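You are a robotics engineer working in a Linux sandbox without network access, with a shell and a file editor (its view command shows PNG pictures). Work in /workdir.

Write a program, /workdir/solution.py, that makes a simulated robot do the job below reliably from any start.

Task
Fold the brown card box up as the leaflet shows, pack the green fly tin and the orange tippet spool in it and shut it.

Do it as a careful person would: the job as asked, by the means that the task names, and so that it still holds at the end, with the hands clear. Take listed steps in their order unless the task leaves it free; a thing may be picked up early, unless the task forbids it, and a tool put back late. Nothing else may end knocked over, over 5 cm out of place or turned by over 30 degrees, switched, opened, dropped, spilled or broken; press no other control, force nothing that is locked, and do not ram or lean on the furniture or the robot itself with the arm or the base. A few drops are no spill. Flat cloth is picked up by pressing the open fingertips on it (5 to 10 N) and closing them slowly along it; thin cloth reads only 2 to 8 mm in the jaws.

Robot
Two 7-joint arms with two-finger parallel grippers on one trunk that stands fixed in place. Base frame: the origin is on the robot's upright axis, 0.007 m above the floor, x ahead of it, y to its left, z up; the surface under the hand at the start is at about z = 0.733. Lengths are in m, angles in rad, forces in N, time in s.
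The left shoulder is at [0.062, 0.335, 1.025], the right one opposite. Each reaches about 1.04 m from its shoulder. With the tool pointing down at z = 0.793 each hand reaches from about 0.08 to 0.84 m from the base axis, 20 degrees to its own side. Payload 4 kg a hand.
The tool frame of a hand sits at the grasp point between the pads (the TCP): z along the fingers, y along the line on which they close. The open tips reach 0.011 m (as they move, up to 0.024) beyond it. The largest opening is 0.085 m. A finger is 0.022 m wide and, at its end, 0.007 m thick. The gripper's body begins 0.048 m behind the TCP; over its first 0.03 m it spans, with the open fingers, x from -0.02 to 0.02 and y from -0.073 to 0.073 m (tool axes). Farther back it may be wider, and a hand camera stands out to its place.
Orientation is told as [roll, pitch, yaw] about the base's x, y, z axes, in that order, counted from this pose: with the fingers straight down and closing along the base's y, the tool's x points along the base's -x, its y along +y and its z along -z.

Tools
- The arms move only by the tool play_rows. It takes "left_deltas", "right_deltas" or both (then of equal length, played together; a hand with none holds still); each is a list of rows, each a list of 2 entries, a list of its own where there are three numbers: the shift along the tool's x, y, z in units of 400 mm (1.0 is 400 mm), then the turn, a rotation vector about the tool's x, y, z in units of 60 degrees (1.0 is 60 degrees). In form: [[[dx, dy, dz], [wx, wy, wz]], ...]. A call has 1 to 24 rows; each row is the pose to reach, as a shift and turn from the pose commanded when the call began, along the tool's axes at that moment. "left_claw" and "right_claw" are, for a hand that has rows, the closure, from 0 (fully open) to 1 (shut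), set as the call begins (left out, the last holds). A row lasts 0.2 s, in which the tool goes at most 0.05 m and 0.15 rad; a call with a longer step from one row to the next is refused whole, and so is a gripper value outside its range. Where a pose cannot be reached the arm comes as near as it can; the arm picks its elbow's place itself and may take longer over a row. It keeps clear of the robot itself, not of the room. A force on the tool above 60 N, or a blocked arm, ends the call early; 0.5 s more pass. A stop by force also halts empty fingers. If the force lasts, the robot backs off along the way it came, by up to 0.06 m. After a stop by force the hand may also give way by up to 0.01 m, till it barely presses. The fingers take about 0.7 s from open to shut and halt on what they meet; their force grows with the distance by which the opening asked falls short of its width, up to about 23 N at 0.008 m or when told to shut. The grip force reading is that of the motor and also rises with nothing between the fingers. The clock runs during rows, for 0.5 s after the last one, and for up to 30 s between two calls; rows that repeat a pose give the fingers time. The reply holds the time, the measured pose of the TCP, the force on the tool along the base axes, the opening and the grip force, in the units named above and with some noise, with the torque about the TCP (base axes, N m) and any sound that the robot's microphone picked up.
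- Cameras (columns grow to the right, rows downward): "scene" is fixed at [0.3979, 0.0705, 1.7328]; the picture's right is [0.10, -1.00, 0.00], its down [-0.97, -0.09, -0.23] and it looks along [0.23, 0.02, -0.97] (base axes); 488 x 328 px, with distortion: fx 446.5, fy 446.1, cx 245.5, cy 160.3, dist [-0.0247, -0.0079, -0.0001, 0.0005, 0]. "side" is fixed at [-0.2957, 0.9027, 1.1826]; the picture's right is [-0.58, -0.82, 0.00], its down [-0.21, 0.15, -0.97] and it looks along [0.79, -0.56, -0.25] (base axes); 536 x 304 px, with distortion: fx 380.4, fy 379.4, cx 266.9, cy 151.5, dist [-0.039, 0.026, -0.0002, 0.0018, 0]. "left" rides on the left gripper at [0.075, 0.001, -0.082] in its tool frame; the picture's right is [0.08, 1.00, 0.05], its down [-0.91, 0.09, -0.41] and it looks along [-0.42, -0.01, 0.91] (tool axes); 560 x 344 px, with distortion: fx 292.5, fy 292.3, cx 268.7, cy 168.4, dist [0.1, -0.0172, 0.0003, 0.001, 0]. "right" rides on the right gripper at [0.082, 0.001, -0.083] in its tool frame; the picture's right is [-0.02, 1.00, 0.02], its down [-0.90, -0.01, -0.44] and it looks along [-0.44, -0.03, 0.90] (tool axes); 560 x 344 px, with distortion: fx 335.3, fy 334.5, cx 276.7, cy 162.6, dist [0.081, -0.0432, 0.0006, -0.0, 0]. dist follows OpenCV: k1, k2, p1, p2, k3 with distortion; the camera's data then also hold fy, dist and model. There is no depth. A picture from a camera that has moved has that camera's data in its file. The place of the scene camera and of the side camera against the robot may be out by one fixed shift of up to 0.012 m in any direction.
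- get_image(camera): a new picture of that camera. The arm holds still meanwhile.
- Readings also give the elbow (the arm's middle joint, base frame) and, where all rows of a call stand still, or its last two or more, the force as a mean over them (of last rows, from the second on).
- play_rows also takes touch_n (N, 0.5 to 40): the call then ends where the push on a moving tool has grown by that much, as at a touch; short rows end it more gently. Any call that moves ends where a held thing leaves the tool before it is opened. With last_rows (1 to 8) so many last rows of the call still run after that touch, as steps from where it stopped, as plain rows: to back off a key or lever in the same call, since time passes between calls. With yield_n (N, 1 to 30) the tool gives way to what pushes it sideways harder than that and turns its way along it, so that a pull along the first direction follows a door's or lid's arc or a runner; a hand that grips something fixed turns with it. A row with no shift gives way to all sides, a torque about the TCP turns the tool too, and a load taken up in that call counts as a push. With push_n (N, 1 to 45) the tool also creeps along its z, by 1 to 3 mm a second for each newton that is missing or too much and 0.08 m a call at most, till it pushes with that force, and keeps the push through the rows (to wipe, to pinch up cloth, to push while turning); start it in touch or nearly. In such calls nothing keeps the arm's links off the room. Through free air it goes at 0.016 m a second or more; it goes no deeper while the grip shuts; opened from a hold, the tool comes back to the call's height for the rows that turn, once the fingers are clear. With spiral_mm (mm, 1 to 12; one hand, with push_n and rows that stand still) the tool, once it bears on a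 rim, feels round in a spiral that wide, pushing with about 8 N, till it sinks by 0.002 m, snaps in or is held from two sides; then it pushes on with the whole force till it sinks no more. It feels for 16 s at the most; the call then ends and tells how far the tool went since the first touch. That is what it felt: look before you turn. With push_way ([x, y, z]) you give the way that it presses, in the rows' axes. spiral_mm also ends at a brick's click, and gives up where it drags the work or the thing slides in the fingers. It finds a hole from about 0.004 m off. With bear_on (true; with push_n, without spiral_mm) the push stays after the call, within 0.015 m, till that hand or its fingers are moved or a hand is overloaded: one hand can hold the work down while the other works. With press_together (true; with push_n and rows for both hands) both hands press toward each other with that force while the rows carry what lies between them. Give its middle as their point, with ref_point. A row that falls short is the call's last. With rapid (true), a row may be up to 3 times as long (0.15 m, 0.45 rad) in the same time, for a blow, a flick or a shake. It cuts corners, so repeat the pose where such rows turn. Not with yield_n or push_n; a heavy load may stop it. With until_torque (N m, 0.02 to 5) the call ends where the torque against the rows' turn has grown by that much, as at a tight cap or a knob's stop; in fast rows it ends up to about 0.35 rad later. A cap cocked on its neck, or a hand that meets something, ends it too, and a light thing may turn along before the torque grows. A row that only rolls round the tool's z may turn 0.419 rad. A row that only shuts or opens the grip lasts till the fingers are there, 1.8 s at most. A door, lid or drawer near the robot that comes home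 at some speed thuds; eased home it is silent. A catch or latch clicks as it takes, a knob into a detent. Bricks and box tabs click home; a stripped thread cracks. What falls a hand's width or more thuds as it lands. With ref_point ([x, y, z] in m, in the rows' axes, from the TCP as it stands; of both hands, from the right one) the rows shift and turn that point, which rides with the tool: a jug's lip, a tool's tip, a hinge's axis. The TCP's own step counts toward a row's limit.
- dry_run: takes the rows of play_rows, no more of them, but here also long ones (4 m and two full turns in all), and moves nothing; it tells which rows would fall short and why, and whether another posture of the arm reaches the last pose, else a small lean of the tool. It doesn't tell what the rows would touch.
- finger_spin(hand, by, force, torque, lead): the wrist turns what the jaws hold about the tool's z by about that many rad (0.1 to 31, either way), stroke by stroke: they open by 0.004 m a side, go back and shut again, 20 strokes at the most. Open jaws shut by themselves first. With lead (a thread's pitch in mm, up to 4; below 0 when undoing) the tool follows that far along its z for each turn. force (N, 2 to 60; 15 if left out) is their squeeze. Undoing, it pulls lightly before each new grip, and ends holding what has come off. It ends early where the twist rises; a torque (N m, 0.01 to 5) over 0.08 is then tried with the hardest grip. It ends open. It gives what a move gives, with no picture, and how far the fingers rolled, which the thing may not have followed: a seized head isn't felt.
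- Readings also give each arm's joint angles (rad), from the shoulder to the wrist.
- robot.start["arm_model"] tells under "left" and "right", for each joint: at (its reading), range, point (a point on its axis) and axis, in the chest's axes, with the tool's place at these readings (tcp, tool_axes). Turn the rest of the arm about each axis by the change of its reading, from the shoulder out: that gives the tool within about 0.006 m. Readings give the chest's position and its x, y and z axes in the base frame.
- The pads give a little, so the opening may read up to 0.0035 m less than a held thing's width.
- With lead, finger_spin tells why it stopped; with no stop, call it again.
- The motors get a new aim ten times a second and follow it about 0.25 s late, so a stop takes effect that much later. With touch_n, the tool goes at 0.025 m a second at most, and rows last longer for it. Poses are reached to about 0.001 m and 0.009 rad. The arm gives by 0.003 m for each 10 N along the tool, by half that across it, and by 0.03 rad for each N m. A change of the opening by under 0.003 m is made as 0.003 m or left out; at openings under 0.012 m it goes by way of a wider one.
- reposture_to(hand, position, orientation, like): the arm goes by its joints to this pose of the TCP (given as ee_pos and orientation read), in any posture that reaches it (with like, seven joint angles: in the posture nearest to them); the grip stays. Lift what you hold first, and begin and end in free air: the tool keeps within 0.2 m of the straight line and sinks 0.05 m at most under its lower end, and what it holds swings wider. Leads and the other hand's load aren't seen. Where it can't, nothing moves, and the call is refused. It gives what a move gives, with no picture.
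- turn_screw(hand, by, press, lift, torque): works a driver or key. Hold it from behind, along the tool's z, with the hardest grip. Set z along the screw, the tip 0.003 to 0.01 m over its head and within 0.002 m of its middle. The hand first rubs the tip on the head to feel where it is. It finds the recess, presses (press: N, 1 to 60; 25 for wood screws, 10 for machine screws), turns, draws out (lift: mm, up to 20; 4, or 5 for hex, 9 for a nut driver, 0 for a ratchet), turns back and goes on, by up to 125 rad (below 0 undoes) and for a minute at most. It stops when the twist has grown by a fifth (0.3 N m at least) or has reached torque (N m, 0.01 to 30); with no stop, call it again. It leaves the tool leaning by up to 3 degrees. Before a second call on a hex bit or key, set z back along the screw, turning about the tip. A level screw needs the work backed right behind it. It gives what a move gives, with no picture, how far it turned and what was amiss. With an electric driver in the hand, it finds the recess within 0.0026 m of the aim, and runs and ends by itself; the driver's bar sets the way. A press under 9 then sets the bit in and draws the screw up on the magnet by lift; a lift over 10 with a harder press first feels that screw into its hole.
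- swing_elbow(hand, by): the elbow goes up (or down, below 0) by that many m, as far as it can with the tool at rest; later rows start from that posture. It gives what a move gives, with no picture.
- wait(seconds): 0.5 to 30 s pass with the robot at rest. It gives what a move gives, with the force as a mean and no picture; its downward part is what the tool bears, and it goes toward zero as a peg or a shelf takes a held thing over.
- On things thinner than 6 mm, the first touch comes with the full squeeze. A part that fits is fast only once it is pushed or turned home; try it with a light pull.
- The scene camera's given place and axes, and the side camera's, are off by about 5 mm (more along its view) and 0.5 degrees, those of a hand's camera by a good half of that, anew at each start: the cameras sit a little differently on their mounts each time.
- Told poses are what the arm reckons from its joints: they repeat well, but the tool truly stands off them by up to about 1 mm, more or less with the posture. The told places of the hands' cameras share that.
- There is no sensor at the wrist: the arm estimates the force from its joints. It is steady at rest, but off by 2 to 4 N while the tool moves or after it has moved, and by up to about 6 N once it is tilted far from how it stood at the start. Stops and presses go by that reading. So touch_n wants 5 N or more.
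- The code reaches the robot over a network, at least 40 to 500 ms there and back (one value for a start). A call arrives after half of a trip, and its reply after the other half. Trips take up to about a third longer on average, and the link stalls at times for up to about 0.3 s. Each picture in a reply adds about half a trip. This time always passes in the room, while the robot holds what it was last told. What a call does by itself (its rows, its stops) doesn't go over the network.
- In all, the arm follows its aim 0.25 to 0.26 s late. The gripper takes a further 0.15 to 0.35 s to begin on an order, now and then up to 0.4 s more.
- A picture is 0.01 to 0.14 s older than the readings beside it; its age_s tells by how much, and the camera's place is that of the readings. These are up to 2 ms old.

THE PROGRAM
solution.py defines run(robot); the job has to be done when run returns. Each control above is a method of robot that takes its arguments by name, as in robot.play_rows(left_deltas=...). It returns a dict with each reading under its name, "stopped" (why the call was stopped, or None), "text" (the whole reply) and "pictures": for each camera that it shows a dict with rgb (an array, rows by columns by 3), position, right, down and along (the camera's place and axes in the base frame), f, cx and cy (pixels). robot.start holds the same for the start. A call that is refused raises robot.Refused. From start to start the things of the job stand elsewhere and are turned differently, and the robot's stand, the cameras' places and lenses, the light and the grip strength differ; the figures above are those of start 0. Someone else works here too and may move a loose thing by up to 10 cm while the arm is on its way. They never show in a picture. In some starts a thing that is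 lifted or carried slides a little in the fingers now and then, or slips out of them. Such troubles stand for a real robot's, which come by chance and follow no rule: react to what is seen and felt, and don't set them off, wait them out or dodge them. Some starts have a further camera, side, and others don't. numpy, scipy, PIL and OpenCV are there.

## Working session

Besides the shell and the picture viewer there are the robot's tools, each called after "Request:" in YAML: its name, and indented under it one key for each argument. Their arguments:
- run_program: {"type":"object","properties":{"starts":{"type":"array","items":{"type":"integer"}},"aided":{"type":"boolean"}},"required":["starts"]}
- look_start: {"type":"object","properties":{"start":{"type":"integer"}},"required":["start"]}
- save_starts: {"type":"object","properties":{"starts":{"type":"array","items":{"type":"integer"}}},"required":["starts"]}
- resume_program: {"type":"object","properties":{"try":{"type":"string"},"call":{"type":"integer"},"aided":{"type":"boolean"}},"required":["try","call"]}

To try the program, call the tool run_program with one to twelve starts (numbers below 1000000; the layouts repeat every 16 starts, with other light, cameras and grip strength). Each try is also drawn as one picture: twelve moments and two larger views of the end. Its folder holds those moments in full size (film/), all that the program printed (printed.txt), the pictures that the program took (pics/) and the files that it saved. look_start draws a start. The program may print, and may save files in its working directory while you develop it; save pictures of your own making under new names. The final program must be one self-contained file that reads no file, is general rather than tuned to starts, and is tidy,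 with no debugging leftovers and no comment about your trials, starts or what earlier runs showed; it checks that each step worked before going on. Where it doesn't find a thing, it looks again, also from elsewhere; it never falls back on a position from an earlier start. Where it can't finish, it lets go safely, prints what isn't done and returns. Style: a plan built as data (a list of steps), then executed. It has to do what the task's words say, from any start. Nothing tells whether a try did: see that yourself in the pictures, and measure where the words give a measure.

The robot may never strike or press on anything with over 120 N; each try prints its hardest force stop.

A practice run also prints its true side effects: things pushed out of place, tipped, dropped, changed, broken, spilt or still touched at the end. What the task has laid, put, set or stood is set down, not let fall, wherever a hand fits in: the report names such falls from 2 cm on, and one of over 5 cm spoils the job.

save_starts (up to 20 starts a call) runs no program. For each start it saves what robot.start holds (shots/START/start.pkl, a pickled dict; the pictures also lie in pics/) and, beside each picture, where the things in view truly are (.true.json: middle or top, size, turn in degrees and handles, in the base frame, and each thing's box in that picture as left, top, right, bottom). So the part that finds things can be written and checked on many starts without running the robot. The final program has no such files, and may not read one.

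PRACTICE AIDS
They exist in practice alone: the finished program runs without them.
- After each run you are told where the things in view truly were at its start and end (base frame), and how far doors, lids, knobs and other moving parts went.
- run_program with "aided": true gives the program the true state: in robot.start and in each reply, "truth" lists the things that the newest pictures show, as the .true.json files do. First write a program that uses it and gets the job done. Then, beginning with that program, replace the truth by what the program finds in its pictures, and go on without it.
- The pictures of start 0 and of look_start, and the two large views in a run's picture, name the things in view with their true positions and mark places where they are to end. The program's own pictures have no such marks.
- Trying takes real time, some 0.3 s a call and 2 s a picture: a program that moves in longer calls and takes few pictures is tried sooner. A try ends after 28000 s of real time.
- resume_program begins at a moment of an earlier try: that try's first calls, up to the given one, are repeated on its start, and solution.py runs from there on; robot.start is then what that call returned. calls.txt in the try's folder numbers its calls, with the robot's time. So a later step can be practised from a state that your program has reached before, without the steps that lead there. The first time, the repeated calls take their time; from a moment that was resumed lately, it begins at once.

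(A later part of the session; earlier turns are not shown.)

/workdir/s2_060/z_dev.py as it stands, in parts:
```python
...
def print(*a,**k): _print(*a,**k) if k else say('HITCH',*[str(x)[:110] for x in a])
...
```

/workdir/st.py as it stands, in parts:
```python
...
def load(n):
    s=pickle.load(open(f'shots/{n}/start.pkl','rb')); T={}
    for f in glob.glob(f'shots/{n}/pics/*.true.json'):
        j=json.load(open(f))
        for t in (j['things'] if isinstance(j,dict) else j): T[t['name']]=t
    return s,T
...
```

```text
truly, parts that move: brown card box inner wall turns from 90 (shut) to 0 (open) degrees: -0 at the start, -0 to 109 on the way, 85.8 at the end; brown card box wall top turns from 90 (shut) to 0 (open) degrees: -0 at the start, -0.1 to 97.7 on the way, 93.5 at the end; brown card box front wall turns from 90 (shut) to 0 (open) degrees: -0 at the start, -0 to 91.2 on the way, 89.5 at the end; brown card box left front ear turns from 90 (shut) to 0 (open) degrees: -0 at the start, -27.9 to 150.8 on the way, 89.6 at the end; brown card box right front ear turns from 90 (shut) to 0 (open) degrees: -0 at the start, -26.7 to 152.1 on the way, 89.6 at the end; brown card box left side turns from 90 (shut) to 0 (open) degrees: -0 at the start, -0 to 146.8 on the way, 89.9 at the end; brown card box right back ear turns from 90 (shut) to 0 (open) degrees: 0 at the start, -26.6 to 154.2 on the way, 89.5 at the end; brown card box right lid wing turns from 90 (shut) to 0 (open) degrees: 0 at the start, 0 to 161.1 on the way, 93 at the end
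The box is folded, packed and shut.

start 720015: the program ran to its end; ended at 780 s after 423 calls; force stops 0; side effects: none; picture: runs/061_start720015/film.png
truly, at the start (base frame, m): brown card box middle [0.599, -0.155, 0.746], turned 128.0 degrees; green fly tin middle [0.783, 0.121, 0.752], turned -67.0 degrees; brown card box inside top [0.598, -0.156, 0.747], turned 128.0 degrees; orange tippet spool middle [0.7, -0.493, 0.753], turned -88.0 degrees; brown card box left lid wing middle [0.524, -0.352, 0.746], turned to 0.0 degrees (shut 90.0, open 0.0); brown card box lid middle [0.46, -0.266, 0.746], turned to -0.0 degrees (shut 90.0, open 0.0); brown card box left back ear middle [0.603, -0.305, 0.746], turned to 0.0 degrees (shut 90.0, open 0.0); brown card box lid flap middle [0.396, -0.317, 0.746], turned to 0.0 degrees (shut 90.0, open 0.0); brown card box back wall middle [0.528, -0.212, 0.746], turned to -0.0 degrees (shut 90.0, open 0.0); brown card box left side middle [0.674, -0.249, 0.746], turned to -0.0 degrees (shut 90.0, open 0.0); brown card box right lid wing middle [0.391, -0.184, 0.746], turned to 0.0 degrees (shut 90.0, open 0.0); brown card box right back ear middle [0.455, -0.118, 0.746], turned to 0.0 degrees (shut 90.0, open 0.0); brown card box left front ear middle [0.744, -0.193, 0.746], turned to -0.0 degrees (shut 90.0, open 0.0); brown card box right side middle [0.525, -0.062, 0.746], turned to 0.0 degrees (shut 90.0, open 0.0); brown card box front wall middle [0.671, -0.098, 0.746], turned to -0.0 degrees (shut 90.0, open 0.0); brown card box wall top middle [0.696, -0.079, 0.746], turned to -0.0 degrees (shut 90.0, open 0.0)
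truly, at the end (base frame, m): brown card box middle [0.588, 0.001, 0.746], turned 176.0 degrees; green fly tin middle [0.832, 0.312, 0.752], turned -76.0 degrees; brown card box inside top [0.588, -0.001, 0.747], turned 176.0 degrees; orange tippet spool middle [0.7, -0.493, 0.753], turned -88.0 degrees; brown card box lid flap middle [0.576, -0.182, 0.889], turned to 56.9 degrees (shut 90.0, open 0.0); brown card box lid middle [0.578, -0.145, 0.825], turned to 0.7 degrees (shut 90.0, open 0.0); brown card box left lid wing middle [0.663, -0.138, 0.842], turned to 96.8 degrees (shut 90.0, open 0.0); brown card box right lid wing middle [0.493, -0.127, 0.842], turned to 91.4 degrees (shut 90.0, open 0.0); brown card box wall top middle [0.592, 0.062, 0.801], turned to 89.6 degrees (shut 90.0, open 0.0); brown card box inner wall middle [0.591, 0.058, 0.774], turned to 89.6 degrees (shut 90.0, open 0.0); brown card box front wall middle [0.592, 0.065, 0.773], turned to 89.5 degrees (shut 90.0, open 0.0); brown card box left front ear middle [0.654, 0.058, 0.773], turned to 89.6 degrees (shut 90.0, open 0.0); brown card box left side middle [0.679, -0.005, 0.773], turned to 89.7 degrees (shut 90.0, open 0.0); brown card box left back ear middle [0.646, -0.065, 0.773], turned to 88.1 degrees (shut 90.0, open 0.0); brown card box right front ear middle [0.53, 0.066, 0.773], turned to 89.6 degrees (shut 90.0, open 0.0); brown card box right back ear middle [0.522, -0.056, 0.773], turned to 89.7 degrees (shut 90.0, open 0.0)
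truly, parts that move: brown card box left lid wing turns from 90 (shut) to 0 (open) degrees: 0 at the start, 0 to 162.8 on the way, 96.8 at the end; brown card box lid turns from 90 (shut) to 0 (open) degrees: -0 at the start, -0.3 to 7.1 on the way, 0.7 at the end; brown card box left back ear turns from 90 (shut) to 0 (open) degrees: 0 at the start, -28.8 to 149.4 on the way, 88.1 at the end; brown card box lid flap turns from 90 (shut) to 0 (open) degrees: 0 at the start, -0.1 to 106.5 on the way, 56.9 at the end; brown card box back wall turns from 90 (shut) to 0 (open) degrees: -0 at the start, -1.3 to 90.3 on the way, 43.8 at the end; brown card box left side turns from 90 (shut) to 0 (open) degrees: -0 at the start, -0 to 147.2 on the way, 89.7 at the end; brown card box right lid wing turns from 90 (shut) to 0 (open) degrees: 0 at the start, 0 to 162.2 on the way, 91.4 at the end; brown card box right back ear turns from 90 (shut) to 0 (open) degrees: 0 at the start, -26.8 to 152.3 on the way, 89.7 at the end
near front ear in: stopped in row 1 (left hand): the held thing left the tool; the commanded pose is now the measured one
near front ear in: out of reach
near front ear in: stopped in row 24 (right hand): the arm was blocked (hand on something outside); the commanded pose is now the measured one
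near front ear in: out of reach
tin packed: the tin is out of reach
tin packed: the tin is out of reach
tin packed: the tin is out of reach
tin packed: the tin is out of reach
tin packed: the tin is out of reach
Not done: tin packed, tin moved up, spool packed, lid shut
```

```bash
cd /workdir; ls runs/061_start720015/pics/*.png | xargs -n1 basename | tr '\n' ' '; echo; grep -v "play_rows$" runs/061_start720015/calls.txt | tr '\n' ';' | cut -c1-3000
```

```text
000_left.png 000_right.png 000_scene.png 000_side.png 004_scene.png 006_left.png 007_right.png 010_left.png 011_right.png 013_left.png 014_right.png 022_left.png 044_left.png 045_right.png 053_left.png 054_right.png 088_left.png 089_right.png 122_left.png 123_right.png 140_left.png 141_right.png 155_left.png 156_right.png 160_scene.png 182_left.png 183_right.png 186_scene.png 198_left.png 199_right.png 214_left.png 215_right.png 229_left.png 230_right.png 244_left.png 245_right.png 273_left.png 274_right.png 310_left.png 311_right.png 332_left.png 333_right.png 355_left.png 356_right.png 376_left.png 377_right.png 395_left.png 396_right.png 399_left.png 402_left.png 403_right.png 405_left.png 407_left.png 409_left.png 413_scene.png 417_left.png 418_right.png 420_left.png 422_left.png 424_left.png 427_scene.png 429_left.png 433_left.png 434_right.png 436_left.png 438_left.png 440_left.png 443_scene.png 447_left.png 448_right.png 450_left.png 452_left.png 454_left.png 457_scene.png 459_left.png 463_left.png 464_right.png 466_left.png 468_left.png 470_left.png 
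1 4.7 s reposture_to;2 10.0 s reposture_to;3 10.2 s get_image;5 14.6 s get_image;6 14.8 s get_image;8 16.8 s get_image;9 17.1 s get_image;11 19.5 s get_image;12 19.8 s get_image;18 34.2 s get_image;34 70.9 s get_image;35 71.2 s get_image;41 84.7 s get_image;42 85.0 s get_image;65 129.9 s wait;69 135.8 s get_image;70 136.1 s get_image;94 182.6 s wait;98 188.7 s get_image;99 189.1 s get_image;109 213.5 s wait;113 220.5 s get_image;114 220.8 s get_image;125 239.1 s reposture_to;126 240.1 s reposture_to;127 240.3 s get_image;128 240.6 s get_image;129 243.6 s reposture_to;130 246.8 s reposture_to;131 247.1 s get_image;144 284.7 s wait;148 291.7 s reposture_to;149 293.1 s reposture_to;150 293.3 s get_image;151 293.5 s get_image;152 297.0 s reposture_to;153 300.6 s reposture_to;154 300.9 s get_image;163 324.4 s reposture_to;164 326.0 s reposture_to;165 326.2 s get_image;166 326.5 s get_image;175 346.8 s wait;179 354.3 s get_image;180 354.6 s get_image;189 376.8 s wait;193 384.4 s get_image;194 384.8 s get_image;203 405.2 s wait;207 411.2 s get_image;208 411.5 s get_image;228 448.5 s wait;234 458.2 s get_image;235 458.5 s get_image;265 500.1 s wait;269 504.8 s get_image;270 505.1 s get_image;286 537.4 s wait;290 543.5 s get_image;291 543.7 s get_image;307 575.6 s wait;311 581.8 s get_image;312 582.1 s get_image;327 606.3 s wait;331 613.2 s get_image;332 613.5 s get_image;338 628.0 s wait;345 646.9 s wait;349 654.4 s get_image;350 654.7 s get_image;353 661.8 s get_image;356 666.6 s get_image;357 666.9 s get_image;359 669.4 s get_image;361 671.9 s get_image;363 674.3 s get_image;364 678.4 s reposture_to;365 681.8 s reposture_to;366 682.0 s get_image;370 690.8 s get_image;371 691.1 s get_image;373 692.8 s get_image;375 695.3 s get_image;377 697.2 s get_image;378 702.0 s reposture_to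;379 706.4 s reposture_to;380 706.6 s get_image;381 709.7 s reposture_to;382 709.9 s get_image;386 718.1 s get_image;387 718.4 s get_image;389 720.4 s get_image;391 722.8 s get_image;393 725.3 s get_image;394 729.6 s reposture_to;395 733.4 s reposture_to;396 733.6 s get_image;400 743.1 s get_image;401 743.5 s get_image;403 746.1 s get_image;405 747.9 s get_image;407 750.3 s get_image;408 755.2 s reposture_to;409 759.4 s reposture_to;410 759.6 s get_image;411 762.7 s reposture_to;412 762.9 s get_image;416 772.5 s get_image;417 772.8 s get_image;419 774.6 s get_image;421 777.0 s get_image;423 779.4 s get_image;
```

View /workdir/runs/061_start720015/film.png

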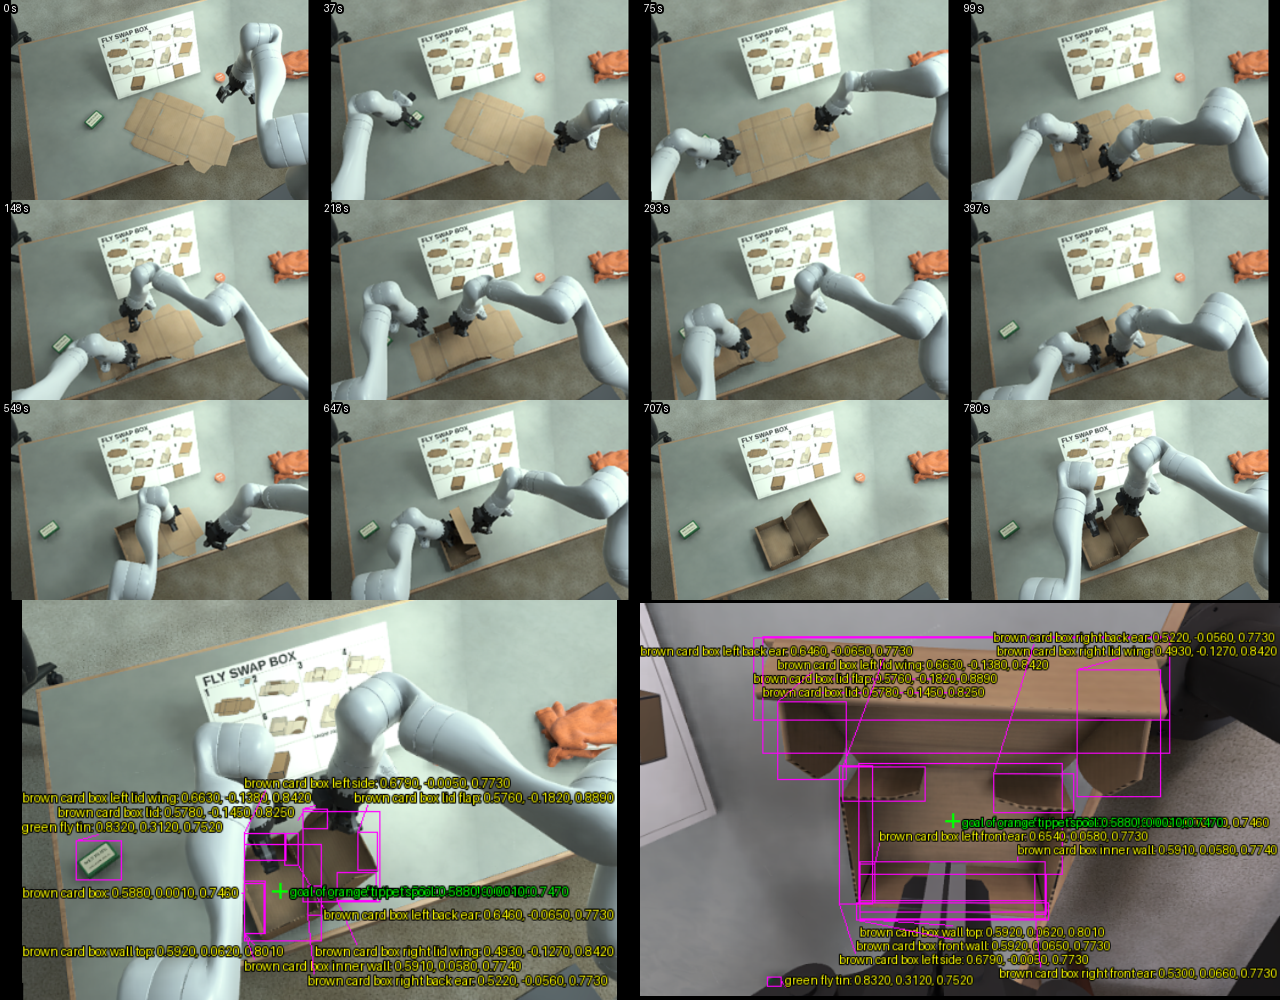

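```bash
cd /workdir && sed -n 112,168p runs/061_start720015/calls.txt | tr '\n' ';'; python3 - <<'E'
import cv2,glob,numpy as np,json
P=[p for p in sorted(glob.glob('runs/061_start720015/pics/*.png')) if 140<=int(p.split('/')[-1][:3])<=215]
ims=[]
for p in P:
    im=cv2.resize(cv2.imread(p),(480,300)); cv2.putText(im,p.split('/')[-1],(5,20),0,0.6,(0,0,255),2); ims.append(im)
    d=json.load(open(p[:-4]+'.json')); print(p.split('/')[-1],np.round(d['position'],3),np.round(d['along'],2),np.round(d['right'],2))
cv2.imwrite('/tmp/m.png',np.vstack([np.hstack(ims[i:i+4]) for i in range(0,12,4)]))
E
```

```text
112 220.3 s play_rows;113 220.5 s get_image;114 220.8 s get_image;115 222.2 s play_rows;116 224.8 s play_rows;117 226.2 s play_rows;118 227.7 s play_rows;119 229.4 s play_rows;120 230.7 s play_rows;121 232.6 s play_rows;122 234.7 s play_rows;123 235.8 s play_rows;124 237.4 s play_rows;125 239.1 s reposture_to;126 240.1 s reposture_to;127 240.3 s get_image;128 240.6 s get_image;129 243.6 s reposture_to;130 246.8 s reposture_to;131 247.1 s get_image;132 253.0 s play_rows;133 254.4 s play_rows;134 258.2 s play_rows;135 263.9 s play_rows;136 265.8 s play_rows;137 268.8 s play_rows;138 270.1 s play_rows;139 271.7 s play_rows;140 273.4 s play_rows;141 274.7 s play_rows;142 276.6 s play_rows;143 278.0 s play_rows;144 284.7 s wait;145 287.5 s play_rows;146 288.8 s play_rows;147 290.7 s play_rows;148 291.7 s reposture_to;149 293.1 s reposture_to;150 293.3 s get_image;151 293.5 s get_image;152 297.0 s reposture_to;153 300.6 s reposture_to;154 300.9 s get_image;155 306.1 s play_rows;156 307.1 s play_rows;157 311.1 s play_rows;158 316.6 s play_rows;159 317.5 s play_rows;160 319.8 s play_rows;161 320.9 s play_rows;162 323.3 s play_rows;163 324.4 s reposture_to;164 326.0 s reposture_to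;165 326.2 s get_image;166 326.5 s get_image;167 328.0 s play_rows;168 330.9 s play_rows;140_left.png [0.601 0.208 0.953] [-0.1  -0.62 -0.78] [ 0.98 -0.18  0.02]
141_right.png [ 0.564 -0.182  0.96 ] [ 0.07  0.53 -0.85] [-1.    0.06 -0.05]
155_left.png [0.6   0.208 0.952] [-0.09 -0.62 -0.78] [ 0.99 -0.17  0.02]
156_right.png [ 0.563 -0.181  0.96 ] [ 0.07  0.53 -0.85] [-1.    0.05 -0.05]
160_scene.png [0.21  0.083 1.851] [ 0.41 -0.22 -0.89] [-0.47 -0.88  0.  ]
182_left.png [0.596 0.211 0.952] [-0.08 -0.62 -0.78] [ 0.99 -0.15  0.02]
183_right.png [ 0.567 -0.179  0.959] [ 0.06  0.53 -0.85] [-1.    0.03 -0.05]
186_scene.png [0.21  0.083 1.851] [ 0.41 -0.22 -0.89] [-0.47 -0.88  0.  ]
198_left.png [0.596 0.211 0.952] [-0.08 -0.62 -0.78] [ 0.99 -0.15  0.02]
199_right.png [ 0.562 -0.27   0.959] [ 0.05  0.53 -0.85] [-1.    0.02 -0.05]
214_left.png [0.594 0.194 0.953] [-0.07 -0.62 -0.78] [ 0.99 -0.14  0.02]
215_right.png [ 0.568 -0.196  0.958] [ 0.05  0.53 -0.84] [-1.    0.02 -0.05]
```

View /tmp/m.png

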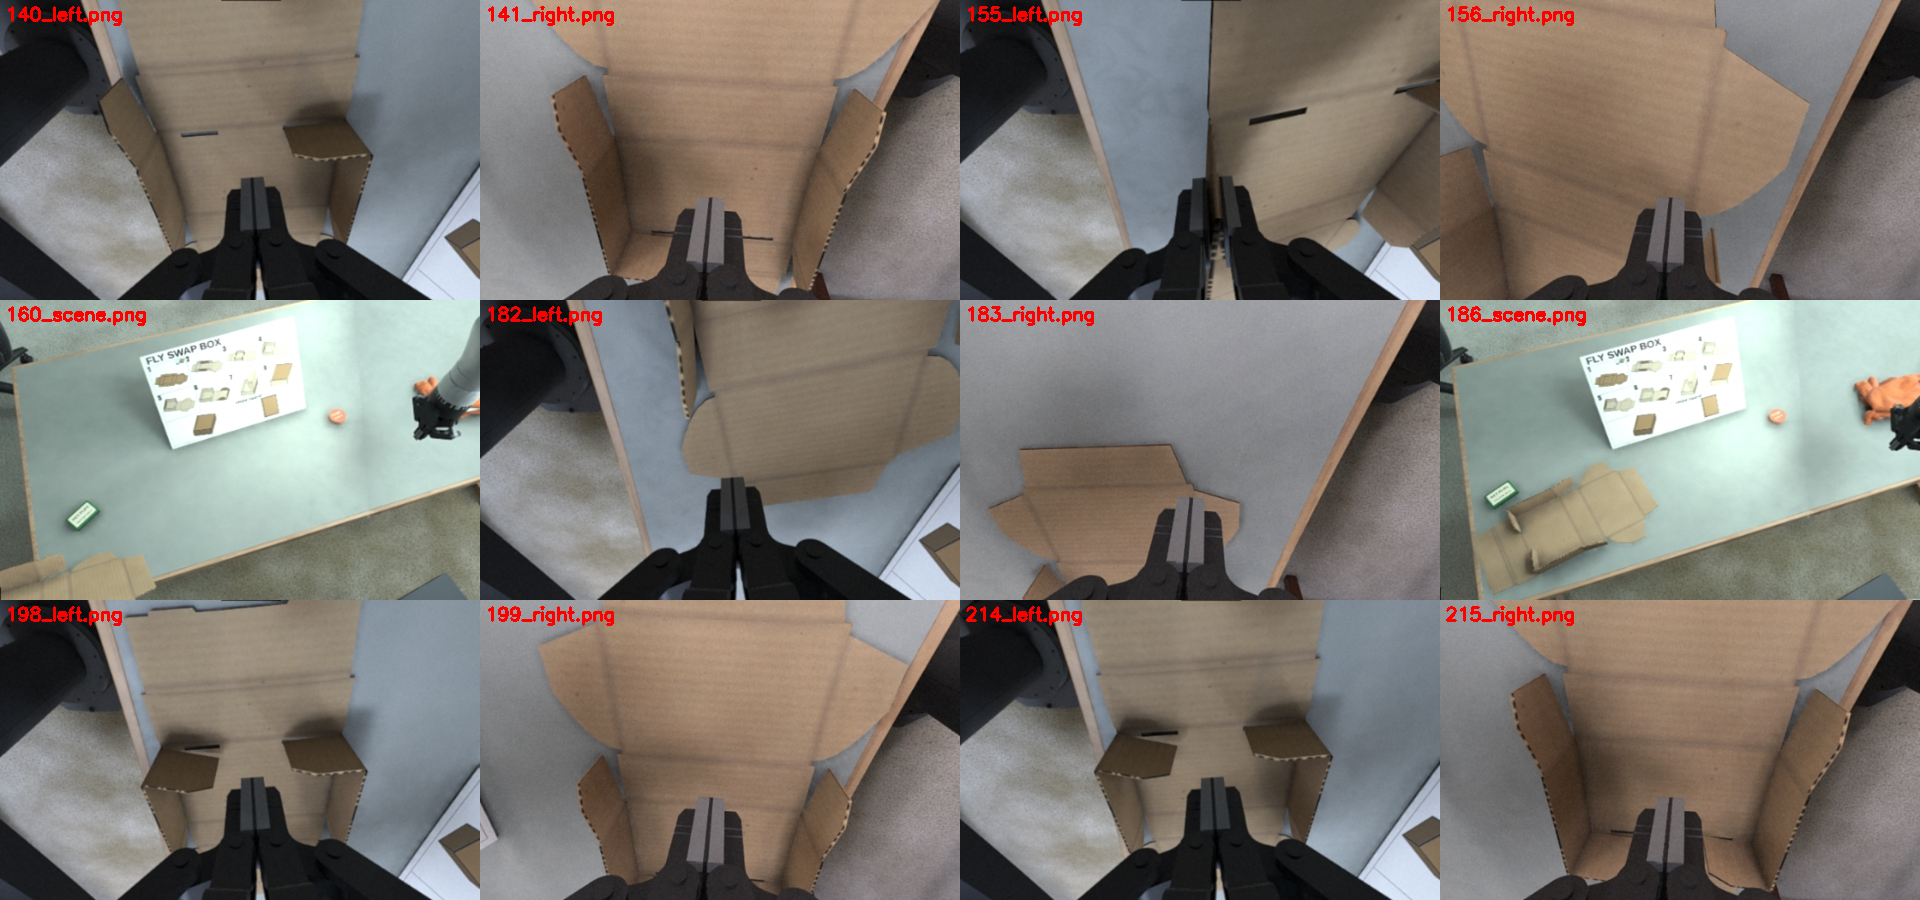

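```bash
cd /workdir && cat s2/z_dev.py; cat fake.py | head -60
```

```text
import pickle, time, json, sys, traceback
from scipy.spatial import cKDTree
import functools
class DEV: T={}; f=open('log.txt','w'); job=None; n=0; prev={}; t0=time.time(); looks=[]; pics=[]; step=''; err=None
_print=print
def say(*a): _print(*a,file=DEV.f,flush=True)
def print(*a,**k): _print(*a,**k) if k else say('HITCH',*[str(x)[:110] for x in a])
def fmt(v,n=0): return '['+' '.join(f'{x:.{n}f}' for x in v)+']'
def short(k): return ''.join(w[0] for w in k.split()).upper().replace('FW','FWi' if 'wing' in k else 'FW') if ' ' in k else k
def things(r):
    T=r.get('truth') or []
    for t in (T.get('things',[]) if isinstance(T,dict) else T): DEV.T[t['name']]=dict(t,n=DEV.n)
PIV={'back wall':(0,64),'front wall':(0,-64),'right side':(91.5,0),'left side':(-91.5,0)}
def true_box(z=None):
    T=DEV.T;b=T.get('brown card box')
    if not b: return None
    A={k[15:]:t['now'] for k,t in T.items() if 'now' in t and k.startswith('brown')}
    P=[((0,0),b['centre'])]
    for k,t in T.items():
        s=k[15:]
        if t['n']!=b['n']: continue
        if s in PIV: P.append((PIV[s],t['pivot']))
        if s=='lid flap' and 'back wall' in A and 'lid' in A: P.append(((0,64+55.2*cos(A['back wall'])+118*cos(A['back wall']+A['lid'])),t['pivot']))
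        if s=='lid' and 'back wall' in A: P.append(((0,64+55.2*cos(A['back wall'])),t['pivot']))
    a=np.array([p[0] for p in P])/1e3;c=np.array([p[1][:2] for p in P]);a=a[:,0]+1j*a[:,1];c=c[:,0]+1j*c[:,1]
    yaw=np.angle(((c-c.mean())*(a-a.mean()).conj()).sum()+0.003*np.exp(1j*np.radians(b['yaw'])));o=(c-a*np.exp(1j*yaw)).mean()
    near='right' if np.cos(yaw)<0 else 'left'
    A={k.replace('lid ','').replace(near,'near').replace('left','far').replace('right','far'):v for k,v in A.items()}
    return Box(Frame(vec(o.real,o.imag,(b['centre'][2]+sum(b['foot_top_z'])-0.0045)/3 if z is None else z),np.degrees(yaw)+90),A)
def odd_lines(r): return [l for l in r['text'].split('\n') if l and not l.startswith(('left_','right_','chest','clock','stopped')) and 'joints allow' not in l and 'so far' not in l]
def log(r):
    j=DEV.job;keep=j.arms.reading;j.arms.reading=r;f=sys._getframe(2);tag=''
    while f and not tag:
        if f.f_code.co_name not in ('play','go','move','wait','grip','dplay','carry','reposture'): tag=f.f_code.co_name
        f=f.f_back
    s=''
    for end,c in ((FRONT,'F'),(BACK,'B')):
        now=np.r_[j.frame.place(j.tip(end))*1e3,j.force(end)/2.5,j.width(end)]
        if np.abs(now-DEV.prev.get(c,0)).max()>1:
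            DEV.prev[c]=now; s+=f' {c}{fmt(j.tip(end),1)}f{fmt(j.force(end))}'+(f'w{j.width(end):.0f}' if j.width(end)>1 else '')
    b=true_box()
    if b:
        e=np.r_[j.frame.local(b.frame.origin),(b.frame.heading-j.frame.heading+180)%360-180]
        if np.abs(e-DEV.prev.get('e',0)).max()>1.2: DEV.prev['e']=e; s+=' box'+fmt(e,1)
        for k,v in b.angles.items():
            if abs(v-DEV.prev.get(k,0))>1.5: DEV.prev[k]=v; s+=f' {short(k)}={v:.0f}'
        for k in ('green fly tin','orange tippet spool'):
            t=DEV.T.get(k)
            if t and np.abs(np.array(t['centre'])-DEV.prev.get(k,0)).max()>0.0015: DEV.prev[k]=np.array(t['centre']); s+=f" {k.split()[-1]}{fmt(j.frame.local(DEV.prev[k]))}t{t['tilt']}"
    say(f"#{DEV.n} {r.get('clock',0):.0f}s {tag}:{s}",(r['stopped'] or '')[:90],*[l[:150] for l in odd_lines(r)]); j.arms.reading=keep
class Spy:
    def __init__(s,robot): s.r=robot; s.start=robot.start; s.Refused=robot.Refused; things(robot.start)
    def __getattr__(s,name):
        def call(**k):
            r=getattr(s.r,name)(**k); DEV.n+=1; things(r)
            if name!='get_image': log(r)
            else:
                j=DEV.job;b=true_box();p=dict(r['pictures'][k['camera']]);p['rgb']=cv2.imencode('.png',np.asarray(p['rgb']))[1]
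                with open('views.pkl','ab') as f: pickle.dump(dict(n=DEV.n,step=DEV.step,by=sys._getframe(2).f_code.co_name,cam=k['camera'],pic=p,fix=j.fixes[k['camera']].copy(),balls=j.arms.balls(),prior=(j.frame.origin,j.frame.heading,dict(j.angles)),true=b and (b.frame.origin,b.frame.heading,b.angles),T={k:v for k,v in DEV.T.items() if 'brown' not in k}),f)
            return r
        return call
@functools.lru_cache(200)
def hand_cloud(w):
    t=tip_reach(w);P=[]
    def ring(x0,x1,y,z):
        for x in np.linspace(x0,x1,int((x1-x0)/9)+2): P.extend([(x,y,z),(x,-y,z)])
        for v in np.linspace(-y,y,int(2*y/9)+2): P.extend([(x0,v,z),(x1,v,z)])
    for z in np.arange(t,-100,-7):
        y=np.interp(-z,[-t,5-t,35-t,44-t,60,75,100],[w/2+7.5,w/2+13.5,w/2+17,w/2+26,61+w*.14,61+w*.14,40]);x=11 if z>t-40 else 19.5
        ring(-x,x,y,z)
    for z in np.arange(-90,-360,-9):
        r=37.5 if z>-145 else 46
        for a in range(0,360,12): P.append((r*cos(a),r*sin(a),z))
    for z in np.arange(-82,-121,-9): ring(-53,-32,15,z); ring(40,100,15,max(z,-113))
    for z in (-145,-160): ring(0,70,45,z)
    return np.array(P)/1000
_play=Arms.play
def dplay(arms,rows,openings,**o):
    best=(1e9,0);n=max(map(len,rows.values()))
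    for k in range(n):
        P=[rows[h][((k+1)*len(rows[h])-1)//n] if h in rows else arms.pose(h) for h in arms.aim]
        if np.linalg.norm(P[0][0]-P[1][0])>0.22: continue
        C=[hand_cloud(int(arms.opening[h]))@R.T+p for h,(p,R) in zip(arms.aim,P)]
        d=cKDTree(C[0]).query(C[1],distance_upper_bound=0.012)[0];i=d.argmin()
        if d[i]<best[0]: best=(d[i],C[1][i])
    if best[0]<0.005: say(f'   !! hands {best[0]*1e3:.0f} mm apart at {fmt(DEV.job.frame.local(best[1]))} in call {DEV.n+1}')
    return _play(arms,rows,openings,**o)
Arms.play=dplay
_adopt=Job.adopt
def adopt(j,box):
    t=true_box()
    if t:
        say('   seen-true',fmt(np.r_[t.frame.local(box.frame.origin),(box.frame.heading-t.frame.heading+180)%360-180],1),*[f'{short(k)}={v:.0f}/{t.angles[k]:.0f}' for k,v in box.angles.items() if abs(v-t.angles[k])>3])
        if USE_TRUTH: box=true_box(box.frame.origin[2])
    else: say('   seen',fmt(np.r_[j.frame.local(box.frame.origin),(box.frame.heading-j.frame.heading+180)%360-180],1),*[f'{short(k)}={v:.0f}' for k,v in box.angles.items() if abs(v)>3])
    _adopt(j,box)
Job.adopt=adopt
_track=track_box
def track_box(box,views,changed):
    b=_track(box,views,changed); s=outline_share(b,views)
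    if s<0.93: say(f'   !! share {s:.2f}')
    return b
_find=find_thing
def find_thing(view,name,level):
    s=_find(view,name,level);t=[v for k,v in DEV.T.items() if k.endswith(name) and 'goal' not in k]
    say('   found',name,view.camera,s and fmt(np.r_[DEV.job.frame.local(s.middle)[:2],s.length,s.width]),*([fmt(np.r_[DEV.job.frame.local(np.array(t[0]['centre']))[:2],np.array(t[0]['size'][:2])*1e3])] if t else []))
    return s
def plain(x):
    if isinstance(x,Frame): return f'Frame({plain(x.origin)},{float(x.heading)})'
    if isinstance(x,np.ndarray): return f'np.array({np.round(x,7).tolist()})'
    if isinstance(x,Sighting): return 'Sighting'+plain(tuple(x))
    if isinstance(x,dict): return '{'+','.join(f'{k!r}:{plain(v)}' for k,v in x.items())+'}'
    if isinstance(x,(tuple,list)): return '('+''.join(plain(v)+',' for v in x)+')'
    return repr(x.item() if isinstance(x,np.generic) else x)
def run(robot):
    first=0
    if RESUME: robot.start.update(RESUME['start']); DEV.n=RESUME['n']; first=RESUME['step']
    robot=Spy(robot); j=DEV.job=Job(robot)
    if RESUME: j.__dict__.update(RESUME['job']); j.arms.aim=RESUME['aim']; j.arms.opening=RESUME['opening']
    try:
        for i,step in list(enumerate(PLAN))[first:LAST]:
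            DEV.step=step.goal; say(f'== {i} {step.goal} (call {DEV.n})')
            with open('state.txt','a') as f: print(plain(dict(step=i,n=DEV.n,aim=j.arms.aim,opening=j.arms.opening,job={k:v for k,v in j.__dict__.items() if k not in ('arms','robot')},start={k:robot.start[k] for k in ('arm_model','chest position','chest axes')})),file=f)
            if not carry_out(j,step): say('FAILED',step.goal); break
        else: say('DONE')
    except Hitch as e: say('HITCH',e)
    except Exception: say('CRASH',traceback.format_exc()[-900:])
    say('real',round(time.time()-DEV.t0))
# offline kinematic dry run: python3 fake.py starts...
import sys,glob,pickle,json,types
src=''.join(open(f).read() for f in sorted(glob.glob('/workdir/s2/[a-y]_*.py'))).replace('raise Hitch(','note(')
def note(x): pass
exec(compile(src,'solution.py','exec'))
class Fake:
    Refused=ValueError
    def __init__(s,start):
        s.start=start; s.r=dict(start); s.a=Arms(s); s.pose={h:s.a.pose(h) for h in HANDS}; s.q={h:s.a.joints(h) for h in HANDS}; s.t=0; s.worst={}; s.n=0; s.first=''
    def reply(s):
        s.n+=1
        for h in HANDS:
            s.r[h+'_ee_pos']=s.pose[h][0]; s.r[h+'_orientation']=Rotation.from_matrix(s.pose[h][1]@FINGERS_DOWN).as_euler('xyz'); s.r[h+'_joint angles']=s.q[h]
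        return dict(s.r,text='',stopped=None)
    def play_rows(s,**k):
        for h in HANDS:
            if h+'_deltas' not in k: continue
            p,R=s.pose[h]; last=s.pose[h]
            if h+'_claw' in k: s.r[h+'_gripper_width']=(1-k[h+'_claw'])*.085
            for d,w in k[h+'_deltas']:
                now=(p+R@np.array(d)*.4,R@rotation(np.array(w)*np.pi/3))
                assert np.linalg.norm(now[0]-last[0])<=.05 and np.linalg.norm(rotation_vector(now[1].T@last[1]))<=.15
                last=now; m=s.a.model[h]; q,miss=m.inverse(now,s.q[h],0.3); s.q[h]=q; mg=np.minimum(q-m.low,m.high-q)
                v=(round(mg.min()-miss*10,2),int(mg.argmin())+1); s.worst[h]=min(s.worst.get(h,(9,0)),v)
                if v[0]<0.1 and not s.first: s.first=f' first@{np.round(now[0],2)} z{np.round(now[1][:,2],2)} x{np.round(now[1][:,0],2)} q{np.round(q,1)}'
            s.pose[h]=last; n=len(k[h+'_deltas'])
        s.t+=n*.2+.8
        return s.reply()
    def wait(s,seconds): s.t+=seconds; return s.reply()
    def reposture_to(s,hand,position,orientation,like):
        s.pose[hand]=(np.array(position),Rotation.from_euler('xyz',orientation).as_matrix()@FINGERS_DOWN); s.q[hand]=np.array(like); return s.reply()
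    def get_image(s,camera): return s.start
def one(n):
    start=pickle.load(open(f'/workdir/shots/{n}/start.pkl','rb')); T={}
    for f in glob.glob(f'/workdir/shots/{n}/pics/*.true.json'):
        t=json.load(open(f)); T.update({x['name']:x for x in (t['things'] if isinstance(t,dict) else t)})
    import vt; F=vt.flat_truth(T); F=Frame(F.origin,F.heading); z=F.origin[2]
    r=Fake(start); j=Job(r); out=[f'-- {n}']
    def sight(k):
        t=[v for kk,v in T.items() if kk.endswith(k) and 'goal' not in kk]
        return t and Sighting(vec(*t[0]['centre'][:2],z),vec(cos(t[0]['yaw']),sin(t[0]['yaw']),0),*[1000*v for v in t[0]['size'][:2]]) or None
    g=globals(); g['outline_share']=lambda *a:1; g['track_box']=lambda box,*a,**k:box; g['find_thing']=lambda v,name,l:j.seen.get(name) or sight(name)
    g['fit_box']=g['search_table']=lambda *a,**k:Box(F,{})
    for i,step in enumerate(PLAN):
        r.worst={}; r.first=''
        try: step.action[0](j,*step.action[1:]); step.check[0](j,*step.check[1:])
        except Exception:
            import traceback; out.append(f'{i} CRASH '+traceback.format_exc()[-500:])
        out+=[f'{i}:{h[0]}J{v[1]}={v[0]}' for h,v in r.worst.items() if v[0]<0.25]+[r.first]*bool(r.first)
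    return ' '.join(out)+f' t={r.t:.0f} calls={r.n}'
if __name__=='__main__':
    import multiprocessing as mp
    for s in mp.Pool(4).imap(one,map(int,sys.argv[1:])): print(s)
```

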